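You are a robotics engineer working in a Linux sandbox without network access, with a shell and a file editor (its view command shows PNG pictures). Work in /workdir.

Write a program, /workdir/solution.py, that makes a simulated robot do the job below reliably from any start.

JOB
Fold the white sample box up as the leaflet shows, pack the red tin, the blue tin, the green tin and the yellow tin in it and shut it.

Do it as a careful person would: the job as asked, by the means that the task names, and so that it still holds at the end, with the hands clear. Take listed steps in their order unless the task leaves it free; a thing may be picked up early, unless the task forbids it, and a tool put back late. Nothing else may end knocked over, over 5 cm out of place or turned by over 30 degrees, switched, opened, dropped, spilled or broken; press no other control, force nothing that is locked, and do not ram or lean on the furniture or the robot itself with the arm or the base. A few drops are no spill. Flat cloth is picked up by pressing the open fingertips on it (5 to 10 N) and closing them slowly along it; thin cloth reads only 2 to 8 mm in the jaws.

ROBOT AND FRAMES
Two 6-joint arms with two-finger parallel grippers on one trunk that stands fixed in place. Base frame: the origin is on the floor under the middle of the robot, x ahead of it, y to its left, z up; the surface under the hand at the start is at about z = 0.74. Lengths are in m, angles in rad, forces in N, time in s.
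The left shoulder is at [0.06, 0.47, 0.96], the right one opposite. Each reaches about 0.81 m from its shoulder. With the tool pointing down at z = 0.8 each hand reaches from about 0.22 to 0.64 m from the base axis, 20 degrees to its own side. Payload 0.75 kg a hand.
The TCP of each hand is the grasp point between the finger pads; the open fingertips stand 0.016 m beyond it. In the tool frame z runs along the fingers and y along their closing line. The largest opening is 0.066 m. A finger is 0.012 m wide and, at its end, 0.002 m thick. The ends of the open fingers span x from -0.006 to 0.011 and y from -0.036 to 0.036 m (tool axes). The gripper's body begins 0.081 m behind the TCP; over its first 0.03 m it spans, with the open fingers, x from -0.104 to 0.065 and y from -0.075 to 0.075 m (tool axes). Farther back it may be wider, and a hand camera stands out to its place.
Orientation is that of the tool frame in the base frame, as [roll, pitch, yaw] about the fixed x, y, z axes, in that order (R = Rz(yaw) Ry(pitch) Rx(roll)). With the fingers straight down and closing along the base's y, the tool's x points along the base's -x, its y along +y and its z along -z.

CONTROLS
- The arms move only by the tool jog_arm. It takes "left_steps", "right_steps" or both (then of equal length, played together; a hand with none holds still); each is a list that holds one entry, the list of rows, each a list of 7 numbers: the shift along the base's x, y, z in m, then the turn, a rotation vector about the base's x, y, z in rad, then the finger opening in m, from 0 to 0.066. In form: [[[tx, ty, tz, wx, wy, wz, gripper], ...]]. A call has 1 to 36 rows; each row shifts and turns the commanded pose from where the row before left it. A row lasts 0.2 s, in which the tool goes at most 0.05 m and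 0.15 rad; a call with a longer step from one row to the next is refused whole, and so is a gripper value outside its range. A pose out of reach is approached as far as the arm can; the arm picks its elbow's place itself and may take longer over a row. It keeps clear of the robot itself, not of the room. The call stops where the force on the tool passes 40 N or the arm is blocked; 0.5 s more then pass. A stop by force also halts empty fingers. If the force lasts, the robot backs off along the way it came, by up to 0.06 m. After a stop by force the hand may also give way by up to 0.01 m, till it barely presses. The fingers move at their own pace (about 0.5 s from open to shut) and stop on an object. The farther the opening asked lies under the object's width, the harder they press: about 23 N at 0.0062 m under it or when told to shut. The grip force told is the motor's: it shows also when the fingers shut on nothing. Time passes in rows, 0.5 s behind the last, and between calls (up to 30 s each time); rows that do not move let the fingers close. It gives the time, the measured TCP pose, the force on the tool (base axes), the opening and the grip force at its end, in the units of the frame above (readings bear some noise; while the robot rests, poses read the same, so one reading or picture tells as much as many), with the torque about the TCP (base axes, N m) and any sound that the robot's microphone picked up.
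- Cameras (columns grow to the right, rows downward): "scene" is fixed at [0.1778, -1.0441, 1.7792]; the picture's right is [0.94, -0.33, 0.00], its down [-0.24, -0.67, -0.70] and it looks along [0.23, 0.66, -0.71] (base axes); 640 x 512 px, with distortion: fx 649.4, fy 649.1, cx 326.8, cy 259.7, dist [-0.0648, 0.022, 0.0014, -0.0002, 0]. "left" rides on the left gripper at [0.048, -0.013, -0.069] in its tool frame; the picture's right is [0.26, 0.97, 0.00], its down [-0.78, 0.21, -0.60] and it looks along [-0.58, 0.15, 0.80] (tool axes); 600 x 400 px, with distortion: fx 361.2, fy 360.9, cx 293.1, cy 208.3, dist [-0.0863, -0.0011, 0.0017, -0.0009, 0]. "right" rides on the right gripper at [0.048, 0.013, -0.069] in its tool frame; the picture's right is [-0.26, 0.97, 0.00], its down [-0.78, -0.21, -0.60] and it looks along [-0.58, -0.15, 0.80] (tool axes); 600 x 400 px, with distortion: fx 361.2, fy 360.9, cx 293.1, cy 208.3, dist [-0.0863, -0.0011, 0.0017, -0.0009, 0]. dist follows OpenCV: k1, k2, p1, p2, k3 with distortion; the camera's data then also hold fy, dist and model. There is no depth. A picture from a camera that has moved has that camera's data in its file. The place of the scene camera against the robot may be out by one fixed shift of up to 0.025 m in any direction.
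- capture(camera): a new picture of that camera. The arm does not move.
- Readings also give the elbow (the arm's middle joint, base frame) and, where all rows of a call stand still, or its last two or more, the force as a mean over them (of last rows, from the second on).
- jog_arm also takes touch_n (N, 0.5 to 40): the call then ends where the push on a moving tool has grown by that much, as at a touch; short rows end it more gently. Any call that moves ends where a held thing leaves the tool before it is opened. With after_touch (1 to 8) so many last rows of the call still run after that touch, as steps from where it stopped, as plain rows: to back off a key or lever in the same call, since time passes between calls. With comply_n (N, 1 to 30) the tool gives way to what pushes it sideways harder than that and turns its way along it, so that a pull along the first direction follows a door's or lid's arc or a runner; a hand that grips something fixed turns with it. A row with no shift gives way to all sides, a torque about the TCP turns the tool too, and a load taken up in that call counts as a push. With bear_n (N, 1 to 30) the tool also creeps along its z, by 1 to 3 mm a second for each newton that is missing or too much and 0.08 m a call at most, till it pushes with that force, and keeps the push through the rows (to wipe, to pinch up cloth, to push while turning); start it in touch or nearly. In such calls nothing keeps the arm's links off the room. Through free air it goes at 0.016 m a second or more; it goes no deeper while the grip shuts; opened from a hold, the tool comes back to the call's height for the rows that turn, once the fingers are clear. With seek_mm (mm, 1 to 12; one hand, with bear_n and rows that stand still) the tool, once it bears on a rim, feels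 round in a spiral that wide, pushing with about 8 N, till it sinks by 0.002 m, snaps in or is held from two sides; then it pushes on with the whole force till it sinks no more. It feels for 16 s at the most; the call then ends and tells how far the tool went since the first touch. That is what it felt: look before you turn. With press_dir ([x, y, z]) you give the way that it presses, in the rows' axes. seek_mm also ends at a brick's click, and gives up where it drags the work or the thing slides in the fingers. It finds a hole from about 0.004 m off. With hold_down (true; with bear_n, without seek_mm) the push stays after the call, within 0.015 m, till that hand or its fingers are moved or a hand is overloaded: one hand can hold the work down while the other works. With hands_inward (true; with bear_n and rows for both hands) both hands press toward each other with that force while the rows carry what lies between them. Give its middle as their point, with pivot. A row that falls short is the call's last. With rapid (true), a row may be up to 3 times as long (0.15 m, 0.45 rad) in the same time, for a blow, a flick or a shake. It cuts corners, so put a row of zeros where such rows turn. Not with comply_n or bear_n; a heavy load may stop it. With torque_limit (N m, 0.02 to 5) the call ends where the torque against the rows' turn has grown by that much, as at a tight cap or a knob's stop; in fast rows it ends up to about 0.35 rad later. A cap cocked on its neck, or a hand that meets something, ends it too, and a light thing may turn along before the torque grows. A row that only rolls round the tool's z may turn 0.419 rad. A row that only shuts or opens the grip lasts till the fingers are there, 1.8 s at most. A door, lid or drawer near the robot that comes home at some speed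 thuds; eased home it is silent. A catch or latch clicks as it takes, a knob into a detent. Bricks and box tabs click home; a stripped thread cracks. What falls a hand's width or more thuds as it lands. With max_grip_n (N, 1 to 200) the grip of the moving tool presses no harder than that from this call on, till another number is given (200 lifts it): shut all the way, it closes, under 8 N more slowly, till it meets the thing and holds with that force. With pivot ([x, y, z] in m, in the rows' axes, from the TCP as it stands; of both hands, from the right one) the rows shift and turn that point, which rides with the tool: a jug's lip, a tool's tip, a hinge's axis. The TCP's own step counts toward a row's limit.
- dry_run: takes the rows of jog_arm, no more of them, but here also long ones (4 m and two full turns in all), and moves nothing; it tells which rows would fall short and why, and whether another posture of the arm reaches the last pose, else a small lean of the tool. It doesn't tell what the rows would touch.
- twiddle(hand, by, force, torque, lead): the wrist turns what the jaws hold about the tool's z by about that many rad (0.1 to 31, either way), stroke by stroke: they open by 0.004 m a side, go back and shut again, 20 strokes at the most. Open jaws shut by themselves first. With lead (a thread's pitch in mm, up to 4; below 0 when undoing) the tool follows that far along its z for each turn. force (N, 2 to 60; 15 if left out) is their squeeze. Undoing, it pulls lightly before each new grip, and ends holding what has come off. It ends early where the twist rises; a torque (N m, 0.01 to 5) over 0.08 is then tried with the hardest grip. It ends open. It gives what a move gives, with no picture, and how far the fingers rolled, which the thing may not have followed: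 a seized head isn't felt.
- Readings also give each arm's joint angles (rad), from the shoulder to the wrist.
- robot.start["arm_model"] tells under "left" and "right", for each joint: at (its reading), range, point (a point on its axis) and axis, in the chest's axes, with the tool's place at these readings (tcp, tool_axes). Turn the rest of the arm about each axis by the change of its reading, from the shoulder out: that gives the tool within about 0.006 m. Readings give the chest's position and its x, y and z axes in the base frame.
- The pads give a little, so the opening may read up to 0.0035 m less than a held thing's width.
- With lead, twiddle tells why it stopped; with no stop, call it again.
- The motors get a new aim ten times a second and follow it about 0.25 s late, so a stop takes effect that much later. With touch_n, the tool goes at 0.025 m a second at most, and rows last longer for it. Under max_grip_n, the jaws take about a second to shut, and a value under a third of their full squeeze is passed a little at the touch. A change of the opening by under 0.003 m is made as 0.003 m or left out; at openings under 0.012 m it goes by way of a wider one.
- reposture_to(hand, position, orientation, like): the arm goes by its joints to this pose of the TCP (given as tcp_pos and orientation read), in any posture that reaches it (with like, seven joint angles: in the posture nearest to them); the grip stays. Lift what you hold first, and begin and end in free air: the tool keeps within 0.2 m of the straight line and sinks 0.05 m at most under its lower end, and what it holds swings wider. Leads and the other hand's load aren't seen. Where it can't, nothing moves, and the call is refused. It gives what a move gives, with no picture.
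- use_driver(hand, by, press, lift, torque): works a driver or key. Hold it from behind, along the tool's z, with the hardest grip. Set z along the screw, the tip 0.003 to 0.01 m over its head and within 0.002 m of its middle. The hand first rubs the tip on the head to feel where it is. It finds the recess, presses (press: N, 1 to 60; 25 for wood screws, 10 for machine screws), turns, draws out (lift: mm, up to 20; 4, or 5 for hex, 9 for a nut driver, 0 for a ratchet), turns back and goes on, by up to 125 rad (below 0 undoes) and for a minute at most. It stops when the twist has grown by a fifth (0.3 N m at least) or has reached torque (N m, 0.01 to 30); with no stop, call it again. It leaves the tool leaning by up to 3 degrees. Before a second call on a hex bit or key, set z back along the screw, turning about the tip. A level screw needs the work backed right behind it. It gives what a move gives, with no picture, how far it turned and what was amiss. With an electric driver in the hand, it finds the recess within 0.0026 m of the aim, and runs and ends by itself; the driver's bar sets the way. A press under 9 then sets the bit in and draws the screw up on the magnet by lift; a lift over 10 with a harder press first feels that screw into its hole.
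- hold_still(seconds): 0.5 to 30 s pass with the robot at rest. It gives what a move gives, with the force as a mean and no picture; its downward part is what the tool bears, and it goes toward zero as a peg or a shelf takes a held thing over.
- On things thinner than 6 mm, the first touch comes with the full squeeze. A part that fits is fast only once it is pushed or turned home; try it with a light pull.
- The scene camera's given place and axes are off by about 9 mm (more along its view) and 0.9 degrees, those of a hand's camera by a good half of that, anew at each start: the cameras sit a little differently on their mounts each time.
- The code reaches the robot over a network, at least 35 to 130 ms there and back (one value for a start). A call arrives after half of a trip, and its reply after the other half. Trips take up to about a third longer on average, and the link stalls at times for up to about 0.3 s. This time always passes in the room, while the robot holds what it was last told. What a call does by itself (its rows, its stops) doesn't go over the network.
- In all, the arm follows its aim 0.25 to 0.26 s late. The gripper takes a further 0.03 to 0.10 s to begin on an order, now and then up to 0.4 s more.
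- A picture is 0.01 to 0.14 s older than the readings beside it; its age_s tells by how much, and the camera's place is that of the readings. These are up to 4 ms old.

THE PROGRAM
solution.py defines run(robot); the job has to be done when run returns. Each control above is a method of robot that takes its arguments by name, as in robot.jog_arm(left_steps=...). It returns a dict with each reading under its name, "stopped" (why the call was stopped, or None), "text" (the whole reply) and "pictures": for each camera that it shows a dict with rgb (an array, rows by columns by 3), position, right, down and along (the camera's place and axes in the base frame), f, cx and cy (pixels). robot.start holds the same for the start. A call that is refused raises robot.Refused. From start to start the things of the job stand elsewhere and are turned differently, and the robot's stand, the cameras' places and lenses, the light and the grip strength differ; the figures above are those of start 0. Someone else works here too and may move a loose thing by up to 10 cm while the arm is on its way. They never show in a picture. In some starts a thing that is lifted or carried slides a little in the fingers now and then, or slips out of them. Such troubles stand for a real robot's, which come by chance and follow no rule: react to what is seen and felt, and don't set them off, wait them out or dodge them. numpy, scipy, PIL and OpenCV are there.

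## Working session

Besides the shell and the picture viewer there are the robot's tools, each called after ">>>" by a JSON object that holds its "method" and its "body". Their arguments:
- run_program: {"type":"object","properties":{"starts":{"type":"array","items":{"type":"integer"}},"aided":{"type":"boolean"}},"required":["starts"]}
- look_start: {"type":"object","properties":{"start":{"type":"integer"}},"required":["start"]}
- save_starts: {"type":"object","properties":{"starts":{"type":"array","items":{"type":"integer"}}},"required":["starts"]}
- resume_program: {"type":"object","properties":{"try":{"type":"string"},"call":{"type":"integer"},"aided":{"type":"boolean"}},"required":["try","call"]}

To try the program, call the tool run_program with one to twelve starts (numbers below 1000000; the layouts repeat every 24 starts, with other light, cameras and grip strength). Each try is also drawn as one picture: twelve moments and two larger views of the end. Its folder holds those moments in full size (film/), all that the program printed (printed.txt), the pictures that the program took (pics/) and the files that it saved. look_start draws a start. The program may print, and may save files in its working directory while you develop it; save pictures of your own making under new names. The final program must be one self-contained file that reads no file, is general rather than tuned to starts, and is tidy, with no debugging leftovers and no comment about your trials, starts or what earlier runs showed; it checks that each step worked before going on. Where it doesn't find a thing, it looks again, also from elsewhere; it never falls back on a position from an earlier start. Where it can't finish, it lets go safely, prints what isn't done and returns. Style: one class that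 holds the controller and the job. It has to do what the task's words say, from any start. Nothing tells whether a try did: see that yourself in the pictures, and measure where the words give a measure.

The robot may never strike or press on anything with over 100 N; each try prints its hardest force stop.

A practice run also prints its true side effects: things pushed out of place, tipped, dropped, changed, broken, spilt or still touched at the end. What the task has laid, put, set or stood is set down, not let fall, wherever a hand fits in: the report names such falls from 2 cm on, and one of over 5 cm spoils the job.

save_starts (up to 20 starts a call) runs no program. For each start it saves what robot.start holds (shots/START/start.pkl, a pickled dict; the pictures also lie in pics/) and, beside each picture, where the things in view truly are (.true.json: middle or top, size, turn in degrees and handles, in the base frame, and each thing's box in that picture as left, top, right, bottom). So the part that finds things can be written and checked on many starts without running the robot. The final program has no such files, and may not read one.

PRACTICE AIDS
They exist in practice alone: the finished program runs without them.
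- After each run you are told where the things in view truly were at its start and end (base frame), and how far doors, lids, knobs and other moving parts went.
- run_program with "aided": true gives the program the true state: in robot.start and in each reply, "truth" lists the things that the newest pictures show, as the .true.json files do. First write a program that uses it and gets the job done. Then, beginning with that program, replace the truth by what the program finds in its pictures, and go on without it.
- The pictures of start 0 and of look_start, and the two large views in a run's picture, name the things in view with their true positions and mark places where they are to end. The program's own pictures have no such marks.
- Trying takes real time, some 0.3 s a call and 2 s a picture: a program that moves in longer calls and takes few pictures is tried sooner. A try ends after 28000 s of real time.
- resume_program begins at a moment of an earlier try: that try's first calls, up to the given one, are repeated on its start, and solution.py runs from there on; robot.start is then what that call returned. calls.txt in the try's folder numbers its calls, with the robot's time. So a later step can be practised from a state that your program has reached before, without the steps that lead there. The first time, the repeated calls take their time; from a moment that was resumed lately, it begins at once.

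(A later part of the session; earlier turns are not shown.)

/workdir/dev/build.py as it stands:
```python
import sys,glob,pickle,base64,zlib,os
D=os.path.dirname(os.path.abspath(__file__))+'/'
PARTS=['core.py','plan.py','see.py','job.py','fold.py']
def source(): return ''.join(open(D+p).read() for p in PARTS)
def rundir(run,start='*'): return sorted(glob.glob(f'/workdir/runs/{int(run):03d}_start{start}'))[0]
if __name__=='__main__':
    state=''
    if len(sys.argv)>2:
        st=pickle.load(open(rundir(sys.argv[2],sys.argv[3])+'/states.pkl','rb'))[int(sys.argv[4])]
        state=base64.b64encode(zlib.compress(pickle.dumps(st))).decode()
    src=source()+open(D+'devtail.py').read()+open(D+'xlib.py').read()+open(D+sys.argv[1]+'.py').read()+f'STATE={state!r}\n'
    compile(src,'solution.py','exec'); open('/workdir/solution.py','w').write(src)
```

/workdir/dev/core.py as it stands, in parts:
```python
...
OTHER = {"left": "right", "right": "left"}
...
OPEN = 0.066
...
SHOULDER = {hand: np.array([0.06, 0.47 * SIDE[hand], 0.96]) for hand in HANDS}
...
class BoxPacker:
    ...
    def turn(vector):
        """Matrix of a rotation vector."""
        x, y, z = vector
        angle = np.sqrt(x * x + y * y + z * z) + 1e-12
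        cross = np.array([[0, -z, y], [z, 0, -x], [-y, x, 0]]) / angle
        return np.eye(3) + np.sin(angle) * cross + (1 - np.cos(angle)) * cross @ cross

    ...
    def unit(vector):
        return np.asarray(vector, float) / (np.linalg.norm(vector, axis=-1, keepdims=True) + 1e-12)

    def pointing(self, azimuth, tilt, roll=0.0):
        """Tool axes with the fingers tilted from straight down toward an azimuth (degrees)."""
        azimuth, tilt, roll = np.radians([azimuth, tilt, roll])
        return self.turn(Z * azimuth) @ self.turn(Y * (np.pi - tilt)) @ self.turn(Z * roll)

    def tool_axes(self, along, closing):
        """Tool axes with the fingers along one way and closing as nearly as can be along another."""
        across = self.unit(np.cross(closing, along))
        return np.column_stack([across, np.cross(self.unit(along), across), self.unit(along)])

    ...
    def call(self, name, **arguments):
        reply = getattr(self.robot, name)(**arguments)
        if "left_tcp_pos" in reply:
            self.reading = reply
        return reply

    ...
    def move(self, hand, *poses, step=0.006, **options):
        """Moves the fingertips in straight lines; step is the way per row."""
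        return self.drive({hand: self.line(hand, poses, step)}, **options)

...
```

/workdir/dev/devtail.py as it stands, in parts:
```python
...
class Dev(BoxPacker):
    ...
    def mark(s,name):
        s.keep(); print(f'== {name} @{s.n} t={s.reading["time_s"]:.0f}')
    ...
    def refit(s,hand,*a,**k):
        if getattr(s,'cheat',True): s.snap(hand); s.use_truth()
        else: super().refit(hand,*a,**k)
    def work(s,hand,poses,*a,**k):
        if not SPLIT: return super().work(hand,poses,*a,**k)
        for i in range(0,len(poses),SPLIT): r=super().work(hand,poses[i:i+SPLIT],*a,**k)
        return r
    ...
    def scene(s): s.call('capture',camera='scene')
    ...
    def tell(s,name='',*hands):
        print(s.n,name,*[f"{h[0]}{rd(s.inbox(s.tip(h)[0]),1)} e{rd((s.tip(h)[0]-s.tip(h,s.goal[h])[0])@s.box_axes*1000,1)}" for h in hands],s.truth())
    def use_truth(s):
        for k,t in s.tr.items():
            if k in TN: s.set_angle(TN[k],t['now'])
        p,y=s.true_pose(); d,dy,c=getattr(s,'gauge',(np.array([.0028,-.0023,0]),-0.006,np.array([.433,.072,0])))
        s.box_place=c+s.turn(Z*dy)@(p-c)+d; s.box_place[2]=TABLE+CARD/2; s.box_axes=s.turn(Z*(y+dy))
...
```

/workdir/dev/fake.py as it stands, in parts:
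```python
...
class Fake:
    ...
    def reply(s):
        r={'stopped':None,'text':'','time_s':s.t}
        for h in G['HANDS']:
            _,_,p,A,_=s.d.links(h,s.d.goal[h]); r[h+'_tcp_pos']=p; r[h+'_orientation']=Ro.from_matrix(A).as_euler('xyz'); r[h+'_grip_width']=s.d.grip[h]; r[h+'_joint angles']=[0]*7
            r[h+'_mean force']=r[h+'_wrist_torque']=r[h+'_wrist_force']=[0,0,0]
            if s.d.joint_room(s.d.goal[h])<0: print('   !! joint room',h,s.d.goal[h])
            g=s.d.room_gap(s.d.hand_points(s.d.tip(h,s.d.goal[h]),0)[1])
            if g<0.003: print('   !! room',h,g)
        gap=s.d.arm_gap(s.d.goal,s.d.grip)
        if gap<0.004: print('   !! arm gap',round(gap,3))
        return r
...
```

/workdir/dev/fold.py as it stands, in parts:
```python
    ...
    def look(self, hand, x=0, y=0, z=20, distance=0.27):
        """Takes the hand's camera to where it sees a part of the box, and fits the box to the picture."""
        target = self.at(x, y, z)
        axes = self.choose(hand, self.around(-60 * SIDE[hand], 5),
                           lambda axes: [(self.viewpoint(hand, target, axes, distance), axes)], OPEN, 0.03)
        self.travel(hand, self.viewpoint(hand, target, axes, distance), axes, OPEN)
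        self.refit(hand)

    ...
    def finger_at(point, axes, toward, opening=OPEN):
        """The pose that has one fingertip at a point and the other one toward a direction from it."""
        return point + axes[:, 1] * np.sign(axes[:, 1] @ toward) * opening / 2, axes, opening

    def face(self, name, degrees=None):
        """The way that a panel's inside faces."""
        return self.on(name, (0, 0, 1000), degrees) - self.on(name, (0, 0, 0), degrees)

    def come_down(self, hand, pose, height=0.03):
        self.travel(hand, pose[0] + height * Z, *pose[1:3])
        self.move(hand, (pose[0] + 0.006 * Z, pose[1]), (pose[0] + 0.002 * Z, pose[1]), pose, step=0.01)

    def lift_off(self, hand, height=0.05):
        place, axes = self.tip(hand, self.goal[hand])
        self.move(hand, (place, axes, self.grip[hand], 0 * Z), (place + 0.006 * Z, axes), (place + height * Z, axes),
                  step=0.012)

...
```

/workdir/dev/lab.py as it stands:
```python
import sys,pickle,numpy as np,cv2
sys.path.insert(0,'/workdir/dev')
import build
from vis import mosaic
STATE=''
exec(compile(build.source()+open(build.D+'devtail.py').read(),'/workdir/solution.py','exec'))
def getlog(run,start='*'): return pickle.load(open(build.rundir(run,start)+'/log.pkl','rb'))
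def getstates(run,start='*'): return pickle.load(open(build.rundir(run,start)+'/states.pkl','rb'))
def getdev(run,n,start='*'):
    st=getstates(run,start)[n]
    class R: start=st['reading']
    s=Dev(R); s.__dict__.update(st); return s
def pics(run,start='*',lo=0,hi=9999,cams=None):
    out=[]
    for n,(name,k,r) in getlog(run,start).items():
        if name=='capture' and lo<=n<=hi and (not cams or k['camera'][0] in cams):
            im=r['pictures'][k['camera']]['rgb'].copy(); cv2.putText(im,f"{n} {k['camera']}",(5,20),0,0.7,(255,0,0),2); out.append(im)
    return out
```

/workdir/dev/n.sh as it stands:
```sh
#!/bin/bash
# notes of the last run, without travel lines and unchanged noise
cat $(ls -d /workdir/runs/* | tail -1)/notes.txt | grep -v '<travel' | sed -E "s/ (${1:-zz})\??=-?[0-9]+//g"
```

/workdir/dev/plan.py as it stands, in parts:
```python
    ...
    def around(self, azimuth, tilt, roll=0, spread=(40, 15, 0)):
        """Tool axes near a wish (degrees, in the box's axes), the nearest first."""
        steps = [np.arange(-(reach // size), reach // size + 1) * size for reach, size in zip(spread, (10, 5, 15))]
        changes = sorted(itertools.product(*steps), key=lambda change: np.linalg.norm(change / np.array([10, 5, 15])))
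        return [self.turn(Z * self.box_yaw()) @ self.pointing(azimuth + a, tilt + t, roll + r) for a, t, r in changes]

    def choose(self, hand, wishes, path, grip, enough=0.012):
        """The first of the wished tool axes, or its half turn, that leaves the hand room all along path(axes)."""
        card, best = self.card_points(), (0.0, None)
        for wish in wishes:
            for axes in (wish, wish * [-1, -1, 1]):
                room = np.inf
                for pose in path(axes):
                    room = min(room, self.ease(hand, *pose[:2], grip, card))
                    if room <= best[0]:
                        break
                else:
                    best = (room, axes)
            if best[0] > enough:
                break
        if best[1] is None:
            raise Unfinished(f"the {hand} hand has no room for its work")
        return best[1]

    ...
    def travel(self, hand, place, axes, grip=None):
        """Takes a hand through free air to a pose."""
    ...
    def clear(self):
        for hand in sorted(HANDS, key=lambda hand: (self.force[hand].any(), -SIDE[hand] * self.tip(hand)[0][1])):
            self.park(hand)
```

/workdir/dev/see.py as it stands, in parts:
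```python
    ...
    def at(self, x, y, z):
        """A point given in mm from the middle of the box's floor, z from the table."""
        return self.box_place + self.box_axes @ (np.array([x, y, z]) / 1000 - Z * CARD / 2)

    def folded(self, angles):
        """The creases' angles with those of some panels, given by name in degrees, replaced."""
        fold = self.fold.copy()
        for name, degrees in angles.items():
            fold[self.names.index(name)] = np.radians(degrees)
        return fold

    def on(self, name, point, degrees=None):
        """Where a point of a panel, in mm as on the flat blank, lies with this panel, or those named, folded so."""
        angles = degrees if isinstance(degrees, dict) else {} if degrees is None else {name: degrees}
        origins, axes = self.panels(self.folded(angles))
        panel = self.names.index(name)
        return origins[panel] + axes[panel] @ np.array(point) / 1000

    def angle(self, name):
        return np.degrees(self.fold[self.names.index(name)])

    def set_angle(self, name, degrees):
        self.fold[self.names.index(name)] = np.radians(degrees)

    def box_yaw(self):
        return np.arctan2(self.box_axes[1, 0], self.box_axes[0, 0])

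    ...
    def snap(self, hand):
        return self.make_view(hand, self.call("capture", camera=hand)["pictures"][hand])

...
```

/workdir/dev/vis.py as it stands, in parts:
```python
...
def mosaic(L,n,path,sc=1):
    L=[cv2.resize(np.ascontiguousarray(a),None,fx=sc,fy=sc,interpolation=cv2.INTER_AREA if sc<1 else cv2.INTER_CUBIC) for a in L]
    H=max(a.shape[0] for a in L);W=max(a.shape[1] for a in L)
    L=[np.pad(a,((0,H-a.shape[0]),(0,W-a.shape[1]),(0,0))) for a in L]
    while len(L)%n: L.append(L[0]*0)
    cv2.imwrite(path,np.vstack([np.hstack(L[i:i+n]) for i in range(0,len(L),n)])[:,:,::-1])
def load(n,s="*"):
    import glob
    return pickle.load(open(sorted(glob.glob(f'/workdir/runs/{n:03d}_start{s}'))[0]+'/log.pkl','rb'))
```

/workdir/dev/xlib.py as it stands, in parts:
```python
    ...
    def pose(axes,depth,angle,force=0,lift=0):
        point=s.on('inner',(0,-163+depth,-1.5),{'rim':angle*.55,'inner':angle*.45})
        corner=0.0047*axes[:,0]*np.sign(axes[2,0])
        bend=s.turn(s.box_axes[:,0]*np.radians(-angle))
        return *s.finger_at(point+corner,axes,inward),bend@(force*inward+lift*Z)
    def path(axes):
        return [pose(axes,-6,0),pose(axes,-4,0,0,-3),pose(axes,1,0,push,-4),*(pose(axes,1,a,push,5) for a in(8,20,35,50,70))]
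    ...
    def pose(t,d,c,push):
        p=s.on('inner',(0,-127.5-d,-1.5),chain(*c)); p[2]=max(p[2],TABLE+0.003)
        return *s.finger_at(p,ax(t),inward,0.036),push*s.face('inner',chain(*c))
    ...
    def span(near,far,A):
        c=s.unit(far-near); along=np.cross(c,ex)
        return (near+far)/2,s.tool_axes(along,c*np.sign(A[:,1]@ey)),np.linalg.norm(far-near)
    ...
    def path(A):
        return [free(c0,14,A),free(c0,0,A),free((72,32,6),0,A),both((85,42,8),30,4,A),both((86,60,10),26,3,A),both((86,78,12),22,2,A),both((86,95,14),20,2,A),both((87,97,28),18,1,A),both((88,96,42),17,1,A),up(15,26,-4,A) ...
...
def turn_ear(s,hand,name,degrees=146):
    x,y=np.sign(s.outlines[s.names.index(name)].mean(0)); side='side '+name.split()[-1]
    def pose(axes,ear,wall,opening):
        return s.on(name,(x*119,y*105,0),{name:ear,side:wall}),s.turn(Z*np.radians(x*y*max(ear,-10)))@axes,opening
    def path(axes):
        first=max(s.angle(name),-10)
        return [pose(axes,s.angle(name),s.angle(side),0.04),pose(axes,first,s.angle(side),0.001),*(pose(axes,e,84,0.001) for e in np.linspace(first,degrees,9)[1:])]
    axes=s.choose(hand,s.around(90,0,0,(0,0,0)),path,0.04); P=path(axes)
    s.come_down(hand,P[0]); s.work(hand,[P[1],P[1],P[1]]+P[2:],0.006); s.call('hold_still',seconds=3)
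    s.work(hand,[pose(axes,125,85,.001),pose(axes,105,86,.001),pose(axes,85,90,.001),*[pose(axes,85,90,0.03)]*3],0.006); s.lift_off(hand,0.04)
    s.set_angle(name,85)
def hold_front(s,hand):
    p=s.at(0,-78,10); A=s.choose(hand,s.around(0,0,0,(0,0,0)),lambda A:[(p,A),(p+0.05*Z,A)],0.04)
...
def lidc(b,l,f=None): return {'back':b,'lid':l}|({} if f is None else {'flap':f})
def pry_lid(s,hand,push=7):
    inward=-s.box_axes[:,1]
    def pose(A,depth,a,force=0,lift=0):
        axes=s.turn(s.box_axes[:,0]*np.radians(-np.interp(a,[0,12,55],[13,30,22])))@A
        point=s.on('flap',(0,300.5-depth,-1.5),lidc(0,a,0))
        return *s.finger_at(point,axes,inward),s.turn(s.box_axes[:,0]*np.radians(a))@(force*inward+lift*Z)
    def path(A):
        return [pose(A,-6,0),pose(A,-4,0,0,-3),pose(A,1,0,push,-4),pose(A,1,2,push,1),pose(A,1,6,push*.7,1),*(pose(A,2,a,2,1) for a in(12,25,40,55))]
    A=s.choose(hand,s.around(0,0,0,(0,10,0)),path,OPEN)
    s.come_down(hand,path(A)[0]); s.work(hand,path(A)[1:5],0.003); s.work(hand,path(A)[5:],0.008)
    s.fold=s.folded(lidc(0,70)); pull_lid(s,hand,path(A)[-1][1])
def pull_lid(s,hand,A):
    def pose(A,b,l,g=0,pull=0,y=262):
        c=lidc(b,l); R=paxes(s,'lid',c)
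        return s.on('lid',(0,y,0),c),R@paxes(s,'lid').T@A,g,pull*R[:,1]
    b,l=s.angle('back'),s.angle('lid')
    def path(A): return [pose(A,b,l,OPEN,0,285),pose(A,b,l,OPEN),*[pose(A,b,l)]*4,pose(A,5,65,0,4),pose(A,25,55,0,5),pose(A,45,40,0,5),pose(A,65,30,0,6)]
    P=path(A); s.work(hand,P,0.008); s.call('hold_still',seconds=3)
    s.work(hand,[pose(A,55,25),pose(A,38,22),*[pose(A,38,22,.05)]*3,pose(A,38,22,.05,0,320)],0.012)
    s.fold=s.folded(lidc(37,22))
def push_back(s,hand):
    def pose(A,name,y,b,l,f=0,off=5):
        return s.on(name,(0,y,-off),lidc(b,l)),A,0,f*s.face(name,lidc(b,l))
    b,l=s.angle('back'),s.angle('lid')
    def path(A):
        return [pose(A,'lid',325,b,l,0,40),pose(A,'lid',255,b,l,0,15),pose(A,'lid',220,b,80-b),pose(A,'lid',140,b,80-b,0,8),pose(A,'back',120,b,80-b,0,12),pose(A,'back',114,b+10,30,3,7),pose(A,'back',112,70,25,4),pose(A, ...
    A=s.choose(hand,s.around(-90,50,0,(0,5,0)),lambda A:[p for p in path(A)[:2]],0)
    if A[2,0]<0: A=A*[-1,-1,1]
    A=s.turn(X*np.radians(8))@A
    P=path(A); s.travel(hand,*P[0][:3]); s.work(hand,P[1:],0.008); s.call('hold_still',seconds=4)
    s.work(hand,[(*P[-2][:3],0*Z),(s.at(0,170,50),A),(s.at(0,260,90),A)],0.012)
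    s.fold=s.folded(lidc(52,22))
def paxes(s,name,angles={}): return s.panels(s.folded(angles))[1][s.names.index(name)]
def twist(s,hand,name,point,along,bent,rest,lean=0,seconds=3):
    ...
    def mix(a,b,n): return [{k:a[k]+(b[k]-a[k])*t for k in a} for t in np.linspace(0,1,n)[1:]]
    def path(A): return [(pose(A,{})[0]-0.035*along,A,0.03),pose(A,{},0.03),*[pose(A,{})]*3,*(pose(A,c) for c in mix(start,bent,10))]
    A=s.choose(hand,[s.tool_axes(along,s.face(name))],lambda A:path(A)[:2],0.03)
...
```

>>> {"method": "resume_program", "body": {"try": "039_start7", "call": 255, "aided": true}}

```text
start 7: the program ran to its end; ended at 662 s after 7 calls; force stops 1, the hardest at 44 N; side effects: sample box is still touched; sample box flap is still touched; picture: runs/040_start7/film.png
truly, at the start (base frame, m): white sample box middle [0.433, 0.072, 0.741], turned 1.0 degrees; red tin middle [0.402, -0.24, 0.754], turned -100.0 degrees; white sample box inside top [0.433, 0.074, 0.743], turned 1.0 degrees; blue tin middle [0.479, -0.237, 0.754], turned -91.0 degrees; green tin middle [0.557, -0.234, 0.754], turned -82.0 degrees; yellow tin middle [0.635, -0.231, 0.754], turned -73.0 degrees; white sample box left side middle [0.321, 0.07, 0.741], turned to 0.0 degrees (shut 90.0, open 0.0); tin carrier middle [0.518, -0.235, 0.743], turned -88.0 degrees; green cloth middle [0.51, -0.414, 0.758], its own corners [[0.488, -0.306, 0.741], [0.493, -0.423, 0.745], [0.501, -0.579, 0.741], [0.6, -0.346, 0.741]], 38% lying open; white sample box left front ear middle [0.324, -0.032, 0.741], turned to -0.0 degrees (shut 90.0, open 0.0); white sample box left back ear middle [0.32, 0.17, 0.741], turned to 0.0 degrees (shut 90.0, open 0.0); white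 sample box front wall middle [0.435, -0.029, 0.741], turned to -0.0 degrees (shut 90.0, open 0.0); white sample box wall top middle [0.436, -0.052, 0.741], turned to -0.0 degrees (shut 90.0, open 0.0); white sample box back wall middle [0.43, 0.174, 0.741], turned to -0.0 degrees (shut 90.0, open 0.0); white sample box inner wall middle [0.436, -0.074, 0.741], turned to -0.0 degrees (shut 90.0, open 0.0); white sample box right side middle [0.544, 0.075, 0.741], turned to 0.0 degrees (shut 90.0, open 0.0)
truly, at the end (base frame, m): white sample box middle [0.407, 0.002, 0.741], turned -1.0 degrees; red tin middle [0.402, -0.24, 0.754], turned -100.0 degrees; white sample box inside top [0.407, 0.004, 0.743], turned -1.0 degrees; blue tin middle [0.479, -0.237, 0.754], turned -91.0 degrees; green tin middle [0.557, -0.234, 0.754], turned -82.0 degrees; yellow tin middle [0.635, -0.231, 0.754], turned -73.0 degrees; white sample box lid flap middle [0.412, 0.211, 0.885], turned to 0.3 degrees (shut 90.0, open 0.0); white sample box inner wall middle [0.405, -0.073, 0.762], turned to 96.4 degrees (shut 90.0, open 0.0); white sample box wall top middle [0.405, -0.076, 0.781], turned to 82.4 degrees (shut 90.0, open 0.0); white sample box left side middle [0.315, 0.005, 0.761], turned to 90.1 degrees (shut 90.0, open 0.0); white sample box front wall middle [0.405, -0.08, 0.761], turned to 89.3 degrees (shut 90.0, open 0.0); white sample box right side middle [0.498, 0.0, 0.761], turned to 90.1 degrees (shut 90.0, open 0.0); white sample box back wall middle [0.409, 0.103, 0.742], turned to 0.2 degrees (shut 90.0, open 0.0); white sample box left back ear middle [0.339, 0.085, 0.761], turned to 82.9 degrees (shut 90.0, open 0.0); white sample box right back ear middle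 [0.478, 0.081, 0.761], turned to 83.8 degrees (shut 90.0, open 0.0); white sample box lid middle [0.411, 0.163, 0.807], turned to 58.0 degrees (shut 90.0, open 0.0)
truly, parts that move: white sample box left side turns from 90 (shut) to 0 (open) degrees: 0 at the start, 0 to 90.1 on the way, 90.1 at the end; white sample box left front ear turns from 90 (shut) to 0 (open) degrees: -0 at the start, -0 to -0 on the way, -0 at the end; white sample box left back ear turns from 90 (shut) to 0 (open) degrees: 0 at the start, 0 to 82.9 on the way, 82.9 at the end; white sample box front wall turns from 90 (shut) to 0 (open) degrees: -0 at the start, -0 to 89.3 on the way, 89.3 at the end; white sample box wall top turns from 90 (shut) to 0 (open) degrees: -0 at the start, -0 to 82.4 on the way, 82.4 at the end; white sample box back wall turns from 90 (shut) to 0 (open) degrees: -0 at the start, -0 to 6.9 on the way, 0.2 at the end; white sample box inner wall turns from 90 (shut) to 0 (open) degrees: -0 at the start, -0 to 96.4 on the way, 96.4 at the end; white sample box right side turns from 90 (shut) to 0 (open) degrees: 0 at the start, 0 to 90.1 on the way, 90.1 at the end
== held @255 t=647
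262 STOP stopped in row 6 (left hand): the force on the tool passed its limit at 44 N (the readings are from after the 
Traceback (most recent call last):
  File "solution.py", line 1029, in run
  File "solution.py", line 1143, in exp
  File "solution.py", line 1105, in pry_lid
  File "solution.py", line 1112, in pull_lid
  File "solution.py", line 988, in work
  File "solution.py", line 832, in work
  File "solution.py", line 199, in drive
  File "solution.py", line 212, in play
  File "solution.py", line 967, in call
SystemError: stop

== end @262 t=662
```

```bash
cd /workdir && dev/n.sh 'sL|sR|feL|feR|front|rim|inner|beR|beL' | sed -E 's/ r\[[^]]*\] e\[[^]]*\] g[0-9]+ F[0-9]+//' | tail -70
```

```text
257: l[0, 274, 9] e[0, 0, 1] g66 F6 box [404, 4, 741] y0 t0 <come_down
258: l[1, 272, 7] e[1, 5, 0] g66 F26 box [404, 4, 741] y0 t0 <work
259: l[1, 273, 29] e[1, 5, -2] g66 F14 box [404, 4, 741] y0 t0 back=2 lid=3 <work
260: l[1, 262, 88] e[1, 9, -2] g66 F14 box [404, 4, 741] y0 t0 back=7 flap=2 lid=15 <work
261: l[2, 197, 164] e[2, 4, 5] g66 F21 box [404, 4, 741] y0 t0 flap=2 lid=54 <work
262: l[10, 186, 170] e[10, 17, 36] g66 F2 box [407, 2, 741] y-1 t0 lid=58 <work
```

```bash
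cd /workdir
python3 - <<'E'
p='/workdir/dev/xlib.py'; s=open(p).read()
s=s.replace("[0,12,55],[13,30,22]","[0,12,55,85],[13,30,22,5]").replace("for a in(12,25,40,55))]","for a in(12,25,45,65,85))]")
s=s.replace("""    s.fold=s.folded(lidc(0,70)); pull_lid(s,hand,path(A)[-1][1])
def pull_lid(s,hand,A):""","""    s.call('hold_still',seconds=3)
    s.work(hand,[pose(A,0,85),pose(A,-25,80)],0.012)
    s.fold=s.folded(lidc(0,40))
def pull_lid(s,hand):""")
s=s.replace("[pose(A,b,l,OPEN,0,285),pose(A,b,l,OPEN),*[pose(A,b,l)]*4,pose(A,5,65,0,4),pose(A,25,55,0,5),","[pose(A,b,l,OPEN,0,320),pose(A,b,l,OPEN),*[pose(A,b,l)]*4,pose(A,5,50,0,4),pose(A,25,48,0,5),")
s=s.replace("""    P=path(A); s.work(hand,P,0.008)""","""    A=s.choose(hand,[s.tool_axes(-paxes(s,'lid')[:,1],s.face('lid'))],path,OPEN); P=path(A)
    s.travel(hand,*P[0][:3]); s.work(hand,P[1:],0.008)""")
open(p,'w').write(s)
E
python3 dev/build.py x9 39 7 255; python3 dev/fake.py 2>&1 | grep -e why -e Unf -e '!!' -e Error
```

```text
  why (joints, room, card, arm): [124, 32, 43, 92, 34, 5, 44, 49, -4] at [9, 9, 9, 1, 6, 6, 1, 1, 9]
  why (joints, room, card, arm): [125, 31, 41, 93, 33, 126, 44, 49, -4] at [9, 9, 9, 1, 9, 9, 1, 1, 9]
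    raise Unfinished(f"the {hand} hand has no room for its work")
Unfinished: the left hand has no room for its work
```

```bash
cd /workdir && sed -i 's/room = min(room, self.ease(hand, \*pose\[:2\], grip, card))/room = min(room, self.ease(hand, *(*pose, grip)[:3], card))/' dev/plan.py && python3 dev/build.py x9 39 7 255; python3 dev/fake.py 2>&1 | grep -e why -e Unf -e '!!' -e Error
```

```text
   !! room left 0.0028586117991808435
```

```bash
cd /workdir && sed -i "s/print('   !! room',h,g)/print('   !! room',h,round(g,4),s.d.n,G['rd'](s.d.inbox(s.d.tip(h,s.d.goal[h])[0])))/" dev/fake.py; python3 dev/fake.py 2>&1 | grep -e why -e Unf -e '!!' -e Error -e ==; sed -i 's/A=s.turn(X\*np.radians(8))@A/A=s.turn(X*np.radians(12))@A/' dev/xlib.py;  python3 dev/build.py x9 39 7 255; python3 dev/fake.py 2>&1 | grep -e why -e Unf -e '!!' -e Error
```

```text
== held @255 t=647
== pried @264 t=18
== pulled @274 t=37
   !! room left 0.0029 280 [0, 170, 50]
== back @283 t=56
== wing right @296 t=75
== wing left @309 t=96
== flap @322 t=118
```

>>> {"method": "resume_program", "body": {"try": "039_start7", "call": 255, "aided": true}}

```text
start 7: the program ran to its end; ended at 788 s after 74 calls; force stops 0; side effects: sample box is still touched; picture: runs/041_start7/film.png
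truly, at the start (base frame, m): white sample box middle [0.433, 0.072, 0.741], turned 1.0 degrees; red tin middle [0.402, -0.24, 0.754], turned -100.0 degrees; white sample box inside top [0.433, 0.074, 0.743], turned 1.0 degrees; blue tin middle [0.479, -0.237, 0.754], turned -91.0 degrees; green tin middle [0.557, -0.234, 0.754], turned -82.0 degrees; yellow tin middle [0.635, -0.231, 0.754], turned -73.0 degrees; white sample box left side middle [0.321, 0.07, 0.741], turned to 0.0 degrees (shut 90.0, open 0.0); tin carrier middle [0.518, -0.235, 0.743], turned -88.0 degrees; green cloth middle [0.51, -0.414, 0.758], its own corners [[0.488, -0.306, 0.741], [0.493, -0.423, 0.745], [0.501, -0.579, 0.741], [0.6, -0.346, 0.741]], 38% lying open; white sample box left front ear middle [0.324, -0.032, 0.741], turned to -0.0 degrees (shut 90.0, open 0.0); white sample box left back ear middle [0.32, 0.17, 0.741], turned to 0.0 degrees (shut 90.0, open 0.0); white sample box front wall middle [0.435, -0.029, 0.741], turned to -0.0 degrees (shut 90.0, open 0.0); white sample box wall top middle [0.436, -0.052, 0.741], turned to -0.0 degrees (shut 90.0, open 0.0); white sample box back wall middle [0.43, 0.174, 0.741], turned to -0.0 degrees (shut 90.0, open 0.0); white sample box inner wall middle [0.436, -0.074, 0.741], turned to -0.0 degrees (shut 90.0, open 0.0); white sample box right side middle [0.544, 0.075, 0.741], turned to 0.0 degrees (shut 90.0, open 0.0)
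truly, at the end (base frame, m): white sample box middle [0.404, 0.006, 0.741], turned 0.0 degrees; red tin middle [0.402, -0.24, 0.754], turned -100.0 degrees; white sample box inside top [0.404, 0.008, 0.743], turned 0.0 degrees; blue tin middle [0.479, -0.237, 0.754], turned -91.0 degrees; green tin middle [0.557, -0.234, 0.754], turned -82.0 degrees; yellow tin middle [0.635, -0.231, 0.754], turned -73.0 degrees; white sample box lid flap middle [0.403, 0.189, 0.911], turned to 52.7 degrees (shut 90.0, open 0.0); white sample box back wall middle [0.404, 0.103, 0.753], turned to 35.9 degrees (shut 90.0, open 0.0); white sample box wall top middle [0.405, -0.073, 0.781], turned to 82.4 degrees (shut 90.0, open 0.0); white sample box front wall middle [0.405, -0.076, 0.761], turned to 89.3 degrees (shut 90.0, open 0.0); white sample box left side middle [0.313, 0.005, 0.761], turned to 89.7 degrees (shut 90.0, open 0.0); white sample box right side middle [0.496, 0.006, 0.761], turned to 90.0 degrees (shut 90.0, open 0.0); white sample box left back ear middle [0.335, 0.086, 0.761], turned to 84.3 degrees (shut 90.0, open 0.0); white sample box right back ear middle [0.473, 0.086, 0.761], turned to 84.8 degrees (shut 90.0, open 0.0); white sample box lid middle [0.404, 0.157, 0.831], turned to 24.2 degrees (shut 90.0, open 0.0); white sample box right lid wing middle [0.495, 0.147, 0.84], turned to 72.7 degrees (shut 90.0, open 0.0)
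truly, parts that move: white sample box left side turns from 90 (shut) to 0 (open) degrees: 0 at the start, 0 to 90.1 on the way, 89.7 at the end; white sample box left front ear turns from 90 (shut) to 0 (open) degrees: -0 at the start, -0 to 89.5 on the way, 89.5 at the end; white sample box left back ear turns from 90 (shut) to 0 (open) degrees: 0 at the start, 0 to 90 on the way, 84.3 at the end; white sample box front wall turns from 90 (shut) to 0 (open) degrees: -0 at the start, -0 to 89.3 on the way, 89.3 at the end; white sample box wall top turns from 90 (shut) to 0 (open) degrees: -0 at the start, -0 to 82.4 on the way, 82.4 at the end; white sample box back wall turns from 90 (shut) to 0 (open) degrees: -0 at the start, -0 to 90.6 on the way, 35.9 at the end; white sample box inner wall turns from 90 (shut) to 0 (open) degrees: -0 at the start, -0 to 96.4 on the way, 96.4 at the end; white sample box right side turns from 90 (shut) to 0 (open) degrees: 0 at the start, 0 to 90.1 on the way, 90 at the end
== held @255 t=647
== pried @265 t=669
== pulled @276 t=692
286  box [405, 5, 741] y0 t0 sL=90 feL?=90 beL=86 front=89 rim=82 back=45 inner=96 sR=90 flap=1 lid=25 beR?=86 feR?=90
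== back @286 t=715
== wing right @300 t=738
== wing left @314 t=763
328  box [404, 6, 741] y0 t0 sL=90 feL?=90 beL=84 front=89 rim=82 back=36 inner=96 sR=90 flap=53 lid=24 wR?=73 beR=85 feR?=90
== flap @328 t=788
== end @329 t=788
```

```bash
cd /workdir && dev/n.sh 'sL|sR|feL|feR|front|rim|inner|beR|beL' | sed -E 's/ r\[[^]]*\] e\[[^]]*\] g[0-9]+ F[0-9]+//' | tail -70
```

```text
257: l[-1, 274, 8] e[-1, 0, 1] g66 F5 box [404, 4, 741] y0 t0 <come_down
258: l[0, 272, 7] e[0, 5, 0] g66 F23 box [404, 4, 741] y0 t0 <work
259: l[0, 273, 28] e[0, 5, -3] g66 F14 box [404, 4, 741] y0 t0 back=2 lid=3 <work
260: l[1, 262, 88] e[1, 9, -2] g66 F13 box [404, 4, 741] y0 t0 back=7 flap=2 lid=15 <work
261: l[2, 167, 178] e[2, 2, 6] g66 F17 box [405, 4, 741] y0 t0 flap=2 lid=65 <work
262: l[1, 104, 188] e[1, 0, 6] g66 F17 box [405, 4, 741] y0 t0 flap=2 lid=85 <work
263: box [405, 4, 741] y0 t0 flap=2 lid=85 <pry_lid
264: l[1, 124, 207] e[1, 0, -1] g66 F19 box [405, 4, 741] y0 t0 flap=1 lid=40 <work
267: l[1, 228, 94] e[1, 0, 1] g2 F9 box [405, 4, 741] y0 t0 flap=1 lid=41 <work
268: l[1, 228, 94] e[1, 0, 1] g2 F9 box [405, 4, 741] y0 t0 flap=1 lid=41 <work
269: l[1, 202, 121] e[1, 1, 0] g2 F9 box [405, 4, 741] y0 t0 back=6 flap=1 lid=49 <work
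270: l[0, 123, 170] e[0, 1, 0] g2 F19 box [405, 4, 741] y0 t0 back=45 flap=1 lid=40 <work
271: l[0, 87, 177] e[0, 2, -1] g2 F29 box [405, 4, 741] y0 t0 back=63 flap=1 lid=32 <work
272: box [405, 5, 741] y0 t0 back=64 flap=1 lid=31 <pull_lid
273: l[1, 184, 145] e[1, 1, -3] g2 F17 box [405, 5, 741] y0 t0 back=30 flap=1 lid=31 <work
274: l[0, 184, 147] e[0, 1, -1] g50 F14 box [405, 5, 741] y0 t0 back=30 flap=1 lid=33 <work
275: l[1, 213, 197] e[1, 1, -1] g50 F7 box [405, 5, 741] y0 t0 back=30 flap=1 lid=33 <work
278: l[0, 138, 118] e[0, 0, 0] g0 F13 box [405, 5, 741] y0 t0 back=31 flap=1 lid=49 <work
279: l[-1, 121, 11] e[-1, 0, 1] g0 F12 box [405, 5, 741] y0 t0 back=32 flap?=1 lid=49 <work
280: l[-1, 99, 27] e[-1, 3, -2] g0 F12 box [405, 5, 741] y0 t0 back=68 flap?=1 lid=34 <work
281: l[-1, 88, 30] e[-1, 1, 0] g0 F18 box [405, 5, 741] y0 t0 back=90 flap?=1 lid=7 <work
282: box [405, 5, 741] y0 t0 back=91 flap?=1 lid=6 <push_back
283: l[-2, 171, 48] e[-2, 1, -2] g0 F15 box [405, 5, 741] y0 t0 back=45 flap?=1 lid=25 <work
284: l[-2, 260, 88] e[-2, 0, -2] g0 F14 box [405, 5, 741] y0 t0 back=45 flap?=1 lid=25 <work
288: l[107, 152, 146] e[-1, 0, 0] g30 F6 box [405, 5, 741] y0 t0 back=45 flap=1 lid=24 <twist
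290: l[107, 152, 145] e[-1, 0, 0] g2 F6 box [405, 5, 741] y0 t0 back=45 flap=1 lid?=24 <work
291: l[102, 137, 150] e[0, 0, 0] g2 F22 box [405, 5, 741] y0 t0 back=46 flap=1 lid?=24 wR=40 <work
292: l[90, 131, 151] e[1, -1, -1] g2 F29 box [405, 5, 741] y0 t0 back=43 flap=1 lid?=24 wR=85 <work
293: l[77, 139, 149] e[3, 3, -2] g2 F23 box [405, 5, 741] y0 t0 back=42 flap=-8 lid=30 wR=128 <work
294: box [405, 5, 741] y0 t0 back=42 flap=-8 lid=29 wR=129 <twist
296: l[87, 134, 154] e[-1, 2, 2] g2 F25 box [404, 6, 741] y0 t0 back=52 flap=-1 lid?=29 wR=87 <work
297: l[92, 132, 153] e[0, 0, 1] g30 F17 box [404, 6, 741] y0 t0 back=44 flap=-1 lid?=29 wR=73 <work
298: l[93, 132, 153] e[0, 0, 1] g30 F16 box [404, 6, 741] y0 t0 back=44 flap=-1 lid?=29 wR=73 <work
299: l[94, 139, 196] e[-1, 0, 0] g30 F7 box [404, 6, 741] y0 t0 back=44 flap=-1 lid?=29 wR=73 <twist
302: l[-109, 146, 146] e[-1, 0, -1] g30 F7 box [404, 6, 741] y0 t0 back=44 flap=-1 lid?=29 wR?=73 <twist
304: l[-109, 146, 145] e[-1, 1, -1] g0 F7 box [404, 6, 741] y0 t0 back=44 flap=-1 lid?=29 wR?=73 <work
305: l[-103, 133, 151] e[-1, 1, 0] g0 F12 box [404, 6, 741] y0 t0 back=44 flap=-1 lid?=29 wR?=73 <work
306: l[-89, 126, 152] e[-1, 0, 0] g0 F13 box [404, 6, 741] y0 t0 back=44 flap=-1 lid?=29 wR?=73 <work
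307: l[-74, 131, 152] e[-1, 0, 0] g0 F16 box [404, 6, 741] y0 t0 back=44 flap=-1 lid=19 wR?=73 <work
308: box [404, 6, 741] y0 t0 back=44 flap=-1 lid=19 wR?=73 <twist
310: l[-88, 126, 151] e[0, 0, -2] g0 F16 box [404, 6, 741] y0 t0 back=44 flap=-1 lid?=19 wR?=73 <work
311: l[-93, 127, 151] e[0, 1, -2] g30 F15 box [404, 6, 741] y0 t0 back=44 flap=-1 lid?=19 wR?=73 <work
312: l[-93, 127, 151] e[0, 1, -2] g30 F12 box [404, 6, 741] y0 t0 back=44 flap=-1 lid?=19 wR?=73 <work
313: l[-96, 132, 195] e[0, 1, -2] g30 F8 box [404, 6, 741] y0 t0 back=44 flap=-1 lid?=19 wR?=73 <twist
316: l[-1, 185, 170] e[-1, 1, 0] g30 F6 box [404, 6, 741] y0 t0 back=44 flap=-1 lid=19 wR?=73 <twist
318: l[-1, 185, 170] e[-1, 1, -1] g2 F5 box [404, 6, 741] y0 t0 back=43 flap=-1 lid=20 wR?=73 <work
319: l[-1, 200, 158] e[-1, -2, 1] g2 F13 box [404, 6, 741] y0 t0 back=36 flap=27 lid=20 wR?=73 <work
320: l[-1, 217, 139] e[-1, -1, 1] g2 F14 box [404, 6, 741] y0 t0 back=27 flap=60 lid=20 wR?=73 <work
321: l[-2, 232, 116] e[-2, 1, 1] g2 F18 box [404, 6, 741] y0 t0 back=19 flap=94 lid=20 wR?=73 <work
322: box [404, 6, 741] y0 t0 back=19 flap=94 lid=20 wR?=73 <twist
324: l[-1, 196, 155] e[-1, 0, -2] g2 F2 box [404, 6, 741] y0 t0 back=33 flap=66 lid=23 wR?=73 <work
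325: l[0, 182, 168] e[0, 0, 0] g30 F11 box [404, 6, 741] y0 t0 back=36 flap=53 lid=24 wR?=73 <work
326: l[0, 182, 168] e[0, 0, 0] g30 F12 box [404, 6, 741] y0 t0 back=36 flap=53 lid=24 wR?=73 <work
327: l[-1, 162, 207] e[-1, 1, -1] g30 F23 box [404, 6, 741] y0 t0 back=36 flap=53 lid?=24 wR?=73 <twist
```

```bash
cd /workdir
python3 - <<'E'
p='/workdir/dev/xlib.py'; s=open(p).read()
s=s.replace("A,0.03),pose(A,{},0.03),","A,0.05),pose(A,{},0.05),")
s+='''def span(s,near,far,A,ahead):
    c=s.unit(far-near); along=np.cross(c,s.box_axes[:,0])*ahead
    return (near+far)/2,s.tool_axes(along,c*np.sign(A[:,1]@s.box_axes[:,1])*ahead),min(np.linalg.norm(far-near),OPEN)
def clip_flap(s,hand):
    def pose(A,f,d,off=0,c={}):
        c=c|{'flap':f}; return span(s,s.on('lid',(0,271-d,-1.5-off),c),s.on('flap',(0,293,-1.5-off),c),A,-1)
    f=s.angle('flap'); up={'lid':80-s.angle('back')}
    def path(A): return [pose(A,f,8,20),pose(A,f,8,0),pose(A,f,8,0,up),*(pose(A,a,np.interp(a,[f,150],[8,22]),0,up) for a in np.linspace(f,165,9)[1:])]
    A=s.choose(hand,s.around(0,0,0,(0,0,0)),path,OPEN); P=path(A)
    s.travel(hand,*P[0]); s.work(hand,P[1:],0.006); s.call('hold_still',seconds=3); s.snap(hand); s.scene()
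    p,B,_=P[-1]; s.move(hand,(p,B,0.05),(p,B,0.05),(p-0.04*B[:,2],B),step=0.01); s.set_angle('flap',93)
def pack_tin(s,hand,p,x,y):
    az=np.degrees(np.arctan2(*(p-SHOULDER[hand])[1::-1])); p=np.r_[p[:2],0.7505]; q=s.at(x,y,7.5)
    def put(A): return s.turn(Z*(s.box_yaw()+np.pi/2-np.arctan2(A[1,2],A[0,2])))@A
    A=s.choose(hand,[s.pointing(az,t) for t in(10,15,20,25,30)],lambda A:[(p,A),(p+0.06*Z,A),(q,put(A)),(q+0.06*Z,put(A))],OPEN)
    s.come_down(hand,(p,A,OPEN),0.04); s.move(hand,(p,A,0.04),rest=3); s.lift_off(hand,0.06)
    s.come_down(hand,(q,put(A),0.04),0.06); s.move(hand,(q,put(A),0.056),rest=2); s.lift_off(hand,0.06)
def brace(s,hand):
    p=s.at(0,-87,24); A=s.choose(hand,s.around(90,35,0,(0,10,0)),lambda A:[(p,A)],0)
    s.come_down(hand,(p-0.015*s.box_axes[:,1],A,0),0.04); s.move(hand,(p,A))
def shut_lid(s,hand):
    def pose(A,b,l,d=55,off=0,push=0,down=0):
        tilt=min(180-b-l+14,np.interp(b+l,[80,125],[50,62])); B=s.turn(s.box_axes[:,0]*np.radians(-tilt))@A
        return *s.finger_at(s.on('lid',(0,120.5+d,-1.5-off),lidc(b,l)),B,s.box_axes[:,1]),-push*s.box_axes[:,1]-down*Z
    b,l=s.angle('back'),s.angle('lid')
    def path(A): return [pose(A,b,l,130,35),pose(A,b,85-b,120),pose(A,b,100-b),pose(A,b,120-b),pose(A,60,68,55,0,3),pose(A,75,62,56,0,4,1),pose(A,88,60,58,0,5,2),*(pose(A,90,a,60,0,5,f) for a,f in((68,3),(75,4),(80,5),(85,6),(90,8)))]
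    A=s.choose(hand,s.around(0,0,0,(0,10,0)),path,OPEN); P=path(A)
    s.travel(hand,*P[0][:3]); s.work(hand,P[1:],0.006); s.call('hold_still',seconds=4); s.scene(); s.snap(hand); s.snap(OTHER[hand])
    s.work(hand,[(*P[-1][:3],0*Z)]); s.move(hand,(P[-1][0]+[0,0.01,0.01],P[-1][1])); s.lift_off(hand)
'''
open(p,'w').write(s)
E
cat > dev/x9.py <<'E'
def exp(s):
    global SPLIT
    s.use_truth(); s.set_angle('lid',21)
    twist(s,'left','wing left',(-108,244,0),(0,-1,0),{'wing left':130},{'wing left':74},20); s.refit('left'); s.mark('wings')
    twist(s,'left','flap',(0,281,0),(0,-1,0),lidc(25,15,105),lidc(36,22,60)); s.refit('left'); s.tell(); s.mark('flap')
    SPLIT=2
    clip_flap(s,'left'); s.refit('left'); s.tell(); s.mark('clipped'); s.clear(); s.look('right',0,60); s.tell()
    for n,x,y in(('red',-35,30),('blue',35,30),('green',-35,-26),('yellow',35,-26)):
        pack_tin(s,'right',np.array(s.tr[n+' tin']['centre'])+[0.001,-0.003,0],x,y)
    s.look('right',0,60); s.tell(); s.mark('packed')
    brace(s,'right'); s.mark('braced'); SPLIT=1; shut_lid(s,'left'); s.clear(); s.look('right'); s.scene(); s.tell()
E
python3 dev/build.py x9 41 7 300; python3 dev/fake.py 2>&1 | grep -e why -e Unf -e '!!' -e Error -e ==
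```

```text
== wings @308 t=17
== flap @316 t=33
== clipped @327 t=54
  why (joints, room, card, arm): [123, 5, 21, 160, 45, 129, -50, 50, 236] at [3, 0, 1, 2, 2, 2, 0, 2, 3]
  why (joints, room, card, arm): [124, 8, 27, 160, 44, -6, -7, 50, 280] at [3, 0, 1, 2, 2, 1, 0, 2, 3]
    raise Unfinished(f"the {hand} hand has no room for its work")
Unfinished: the right hand has no room for its work
```

```bash
cd /workdir && python3 - <<'E'
import json,glob,numpy as np
for st in range(24):
    seen={}
    for f in glob.glob(f'shots/{st}/**/*.true.json',recursive=True):
        T=json.load(open(f))
        if isinstance(T,dict): T=[v for v in T.values() if isinstance(v,list) and v and isinstance(v[0],dict)][0]
        for t in T: seen[t['name']]=t
    l=seen.get('leaflet',{}); b=seen.get('white sample box')
    print(st,b['centre'][:2],b['yaw'],[(c[0],seen[c+' tin']['centre'][:2]) for c in('red','blue','green','yellow') if c+' tin' in seen],l.get('centre'),l.get('size'),l.get('yaw'),l.get('tilt'))
import sys; sys.path.insert(0,'dev')
from lab import *
P=[pickle.load(open(f'shots/{k}/start.pkl','rb'))['pictures']['scene']['rgb'] for k in (1,2,5,7,9,13)]
mosaic(P,3,'v/a.png')
E
```

```text
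0 [0.427, 0.019] 24.0 [('r', [0.343, -0.239]), ('b', [0.421, -0.238]), ('g', [0.499, -0.237]), ('y', [0.577, -0.236])] [0.753, -0.414, 0.873] [0.42, 0.193, 0.265] -89.0 0
1 [0.413, -0.017] 22.0 [('r', [0.554, -0.224]), ('b', [0.478, -0.244]), ('g', [0.403, -0.264]), ('y', [0.328, -0.284])] None None None None
2 [0.471, -0.059] -4.0 [('r', [0.319, -0.265]), ('b', [0.397, -0.264]), ('g', [0.475, -0.263]), ('y', [0.553, -0.262])] None None None None
3 [0.464, 0.0] -12.0 [('r', [0.367, -0.243]), ('b', [0.445, -0.242]), ('g', [0.523, -0.242]), ('y', [0.601, -0.241])] None None None None
4 [0.351, 0.042] -1.0 [('r', [0.317, -0.244]), ('b', [0.395, -0.24]), ('g', [0.473, -0.236]), ('y', [0.551, -0.232])] [0.733, -0.335, 0.873] [0.42, 0.193, 0.265] -96.0 0
5 [0.45, 0.019] 19.0 [('r', [0.548, -0.272]), ('b', [0.471, -0.258]), ('g', [0.394, -0.244])] None None None None
6 [0.435, 0.025] 12.0 [('r', [0.367, -0.236]), ('b', [0.445, -0.246]), ('g', [0.522, -0.256]), ('y', [0.599, -0.266])] None None None None
7 [0.433, 0.072] 1.0 [('r', [0.402, -0.24]), ('b', [0.479, -0.237]), ('g', [0.557, -0.234]), ('y', [0.635, -0.231])] None None None None
8 [0.403, -0.034] 12.0 [('r', [0.358, -0.271]), ('b', [0.436, -0.266]), ('g', [0.514, -0.261]), ('y', [0.592, -0.256])] None None None None
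9 [0.477, 0.01] -22.0 [('r', [0.429, -0.239]), ('b', [0.507, -0.24]), ('g', [0.585, -0.241]), ('y', [0.663, -0.242])] None None None None
10 [0.436, -0.008] 18.0 [('r', [0.339, -0.298]), ('b', [0.417, -0.29]), ('g', [0.494, -0.281]), ('y', [0.572, -0.272])] None None None None
11 [0.433, 0.001] -27.0 [('r', [0.57, -0.244]), ('b', [0.492, -0.252]), ('g', [0.415, -0.26]), ('y', [0.337, -0.268])] None None None None
12 [0.365, -0.014] -7.0 [('r', [0.348, -0.279]), ('b', [0.425, -0.267]), ('g', [0.502, -0.255]), ('y', [0.579, -0.244])] None None None None
13 [0.487, -0.006] -3.0 [('r', [0.633, -0.277]), ('b', [0.556, -0.265]), ('g', [0.478, -0.253]), ('y', [0.401, -0.241])] None None None None
14 [0.395, 0.016] 19.0 [('r', [0.36, -0.218]), ('b', [0.438, -0.226]), ('g', [0.515, -0.235]), ('y', [0.593, -0.243])] None None None None
15 [0.465, -0.024] -5.0 [('r', [0.307, -0.259]), ('b', [0.385, -0.252]), ('g', [0.462, -0.245]), ('y', [0.54, -0.238])] None None None None
16 [0.406, 0.062] -45.0 [('r', [0.302, -0.256]), ('b', [0.38, -0.253]), ('g', [0.457, -0.25]), ('y', [0.535, -0.247])] None None None None
17 [0.428, 0.016] -15.0 [('r', [0.389, -0.212]), ('b', [0.467, -0.217]), ('g', [0.545, -0.221]), ('y', [0.623, -0.226])] None None None None
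18 [0.467, 0.011] 6.0 [('r', [0.596, -0.253]), ('b', [0.519, -0.267]), ('g', [0.442, -0.28]), ('y', [0.365, -0.294])] None None None None
19 [0.467, 0.016] -5.0 [('r', [0.403, -0.217]), ('b', [0.481, -0.221]), ('g', [0.558, -0.225]), ('y', [0.636, -0.229])] None None None None
20 [0.436, -0.022] -23.0 [('r', [0.296, -0.266]), ('b', [0.374, -0.258]), ('g', [0.452, -0.25]), ('y', [0.529, -0.242])] None None None None
21 [0.393, -0.001] 13.0 [('r', [0.358, -0.239]), ('b', [0.434, -0.253]), ('g', [0.511, -0.268]), ('y', [0.588, -0.282])] None None None None
22 [0.439, 0.02] -29.0 [('r', [0.296, -0.242]), ('b', [0.373, -0.25]), ('g', [0.451, -0.259]), ('y', [0.528, -0.267])] None None None None
23 [0.377, -0.001] -21.0 [('r', [0.568, -0.239]), ('b', [0.49, -0.248]), ('g', [0.413, -0.257]), ('y', [0.335, -0.265])] None None None None
```

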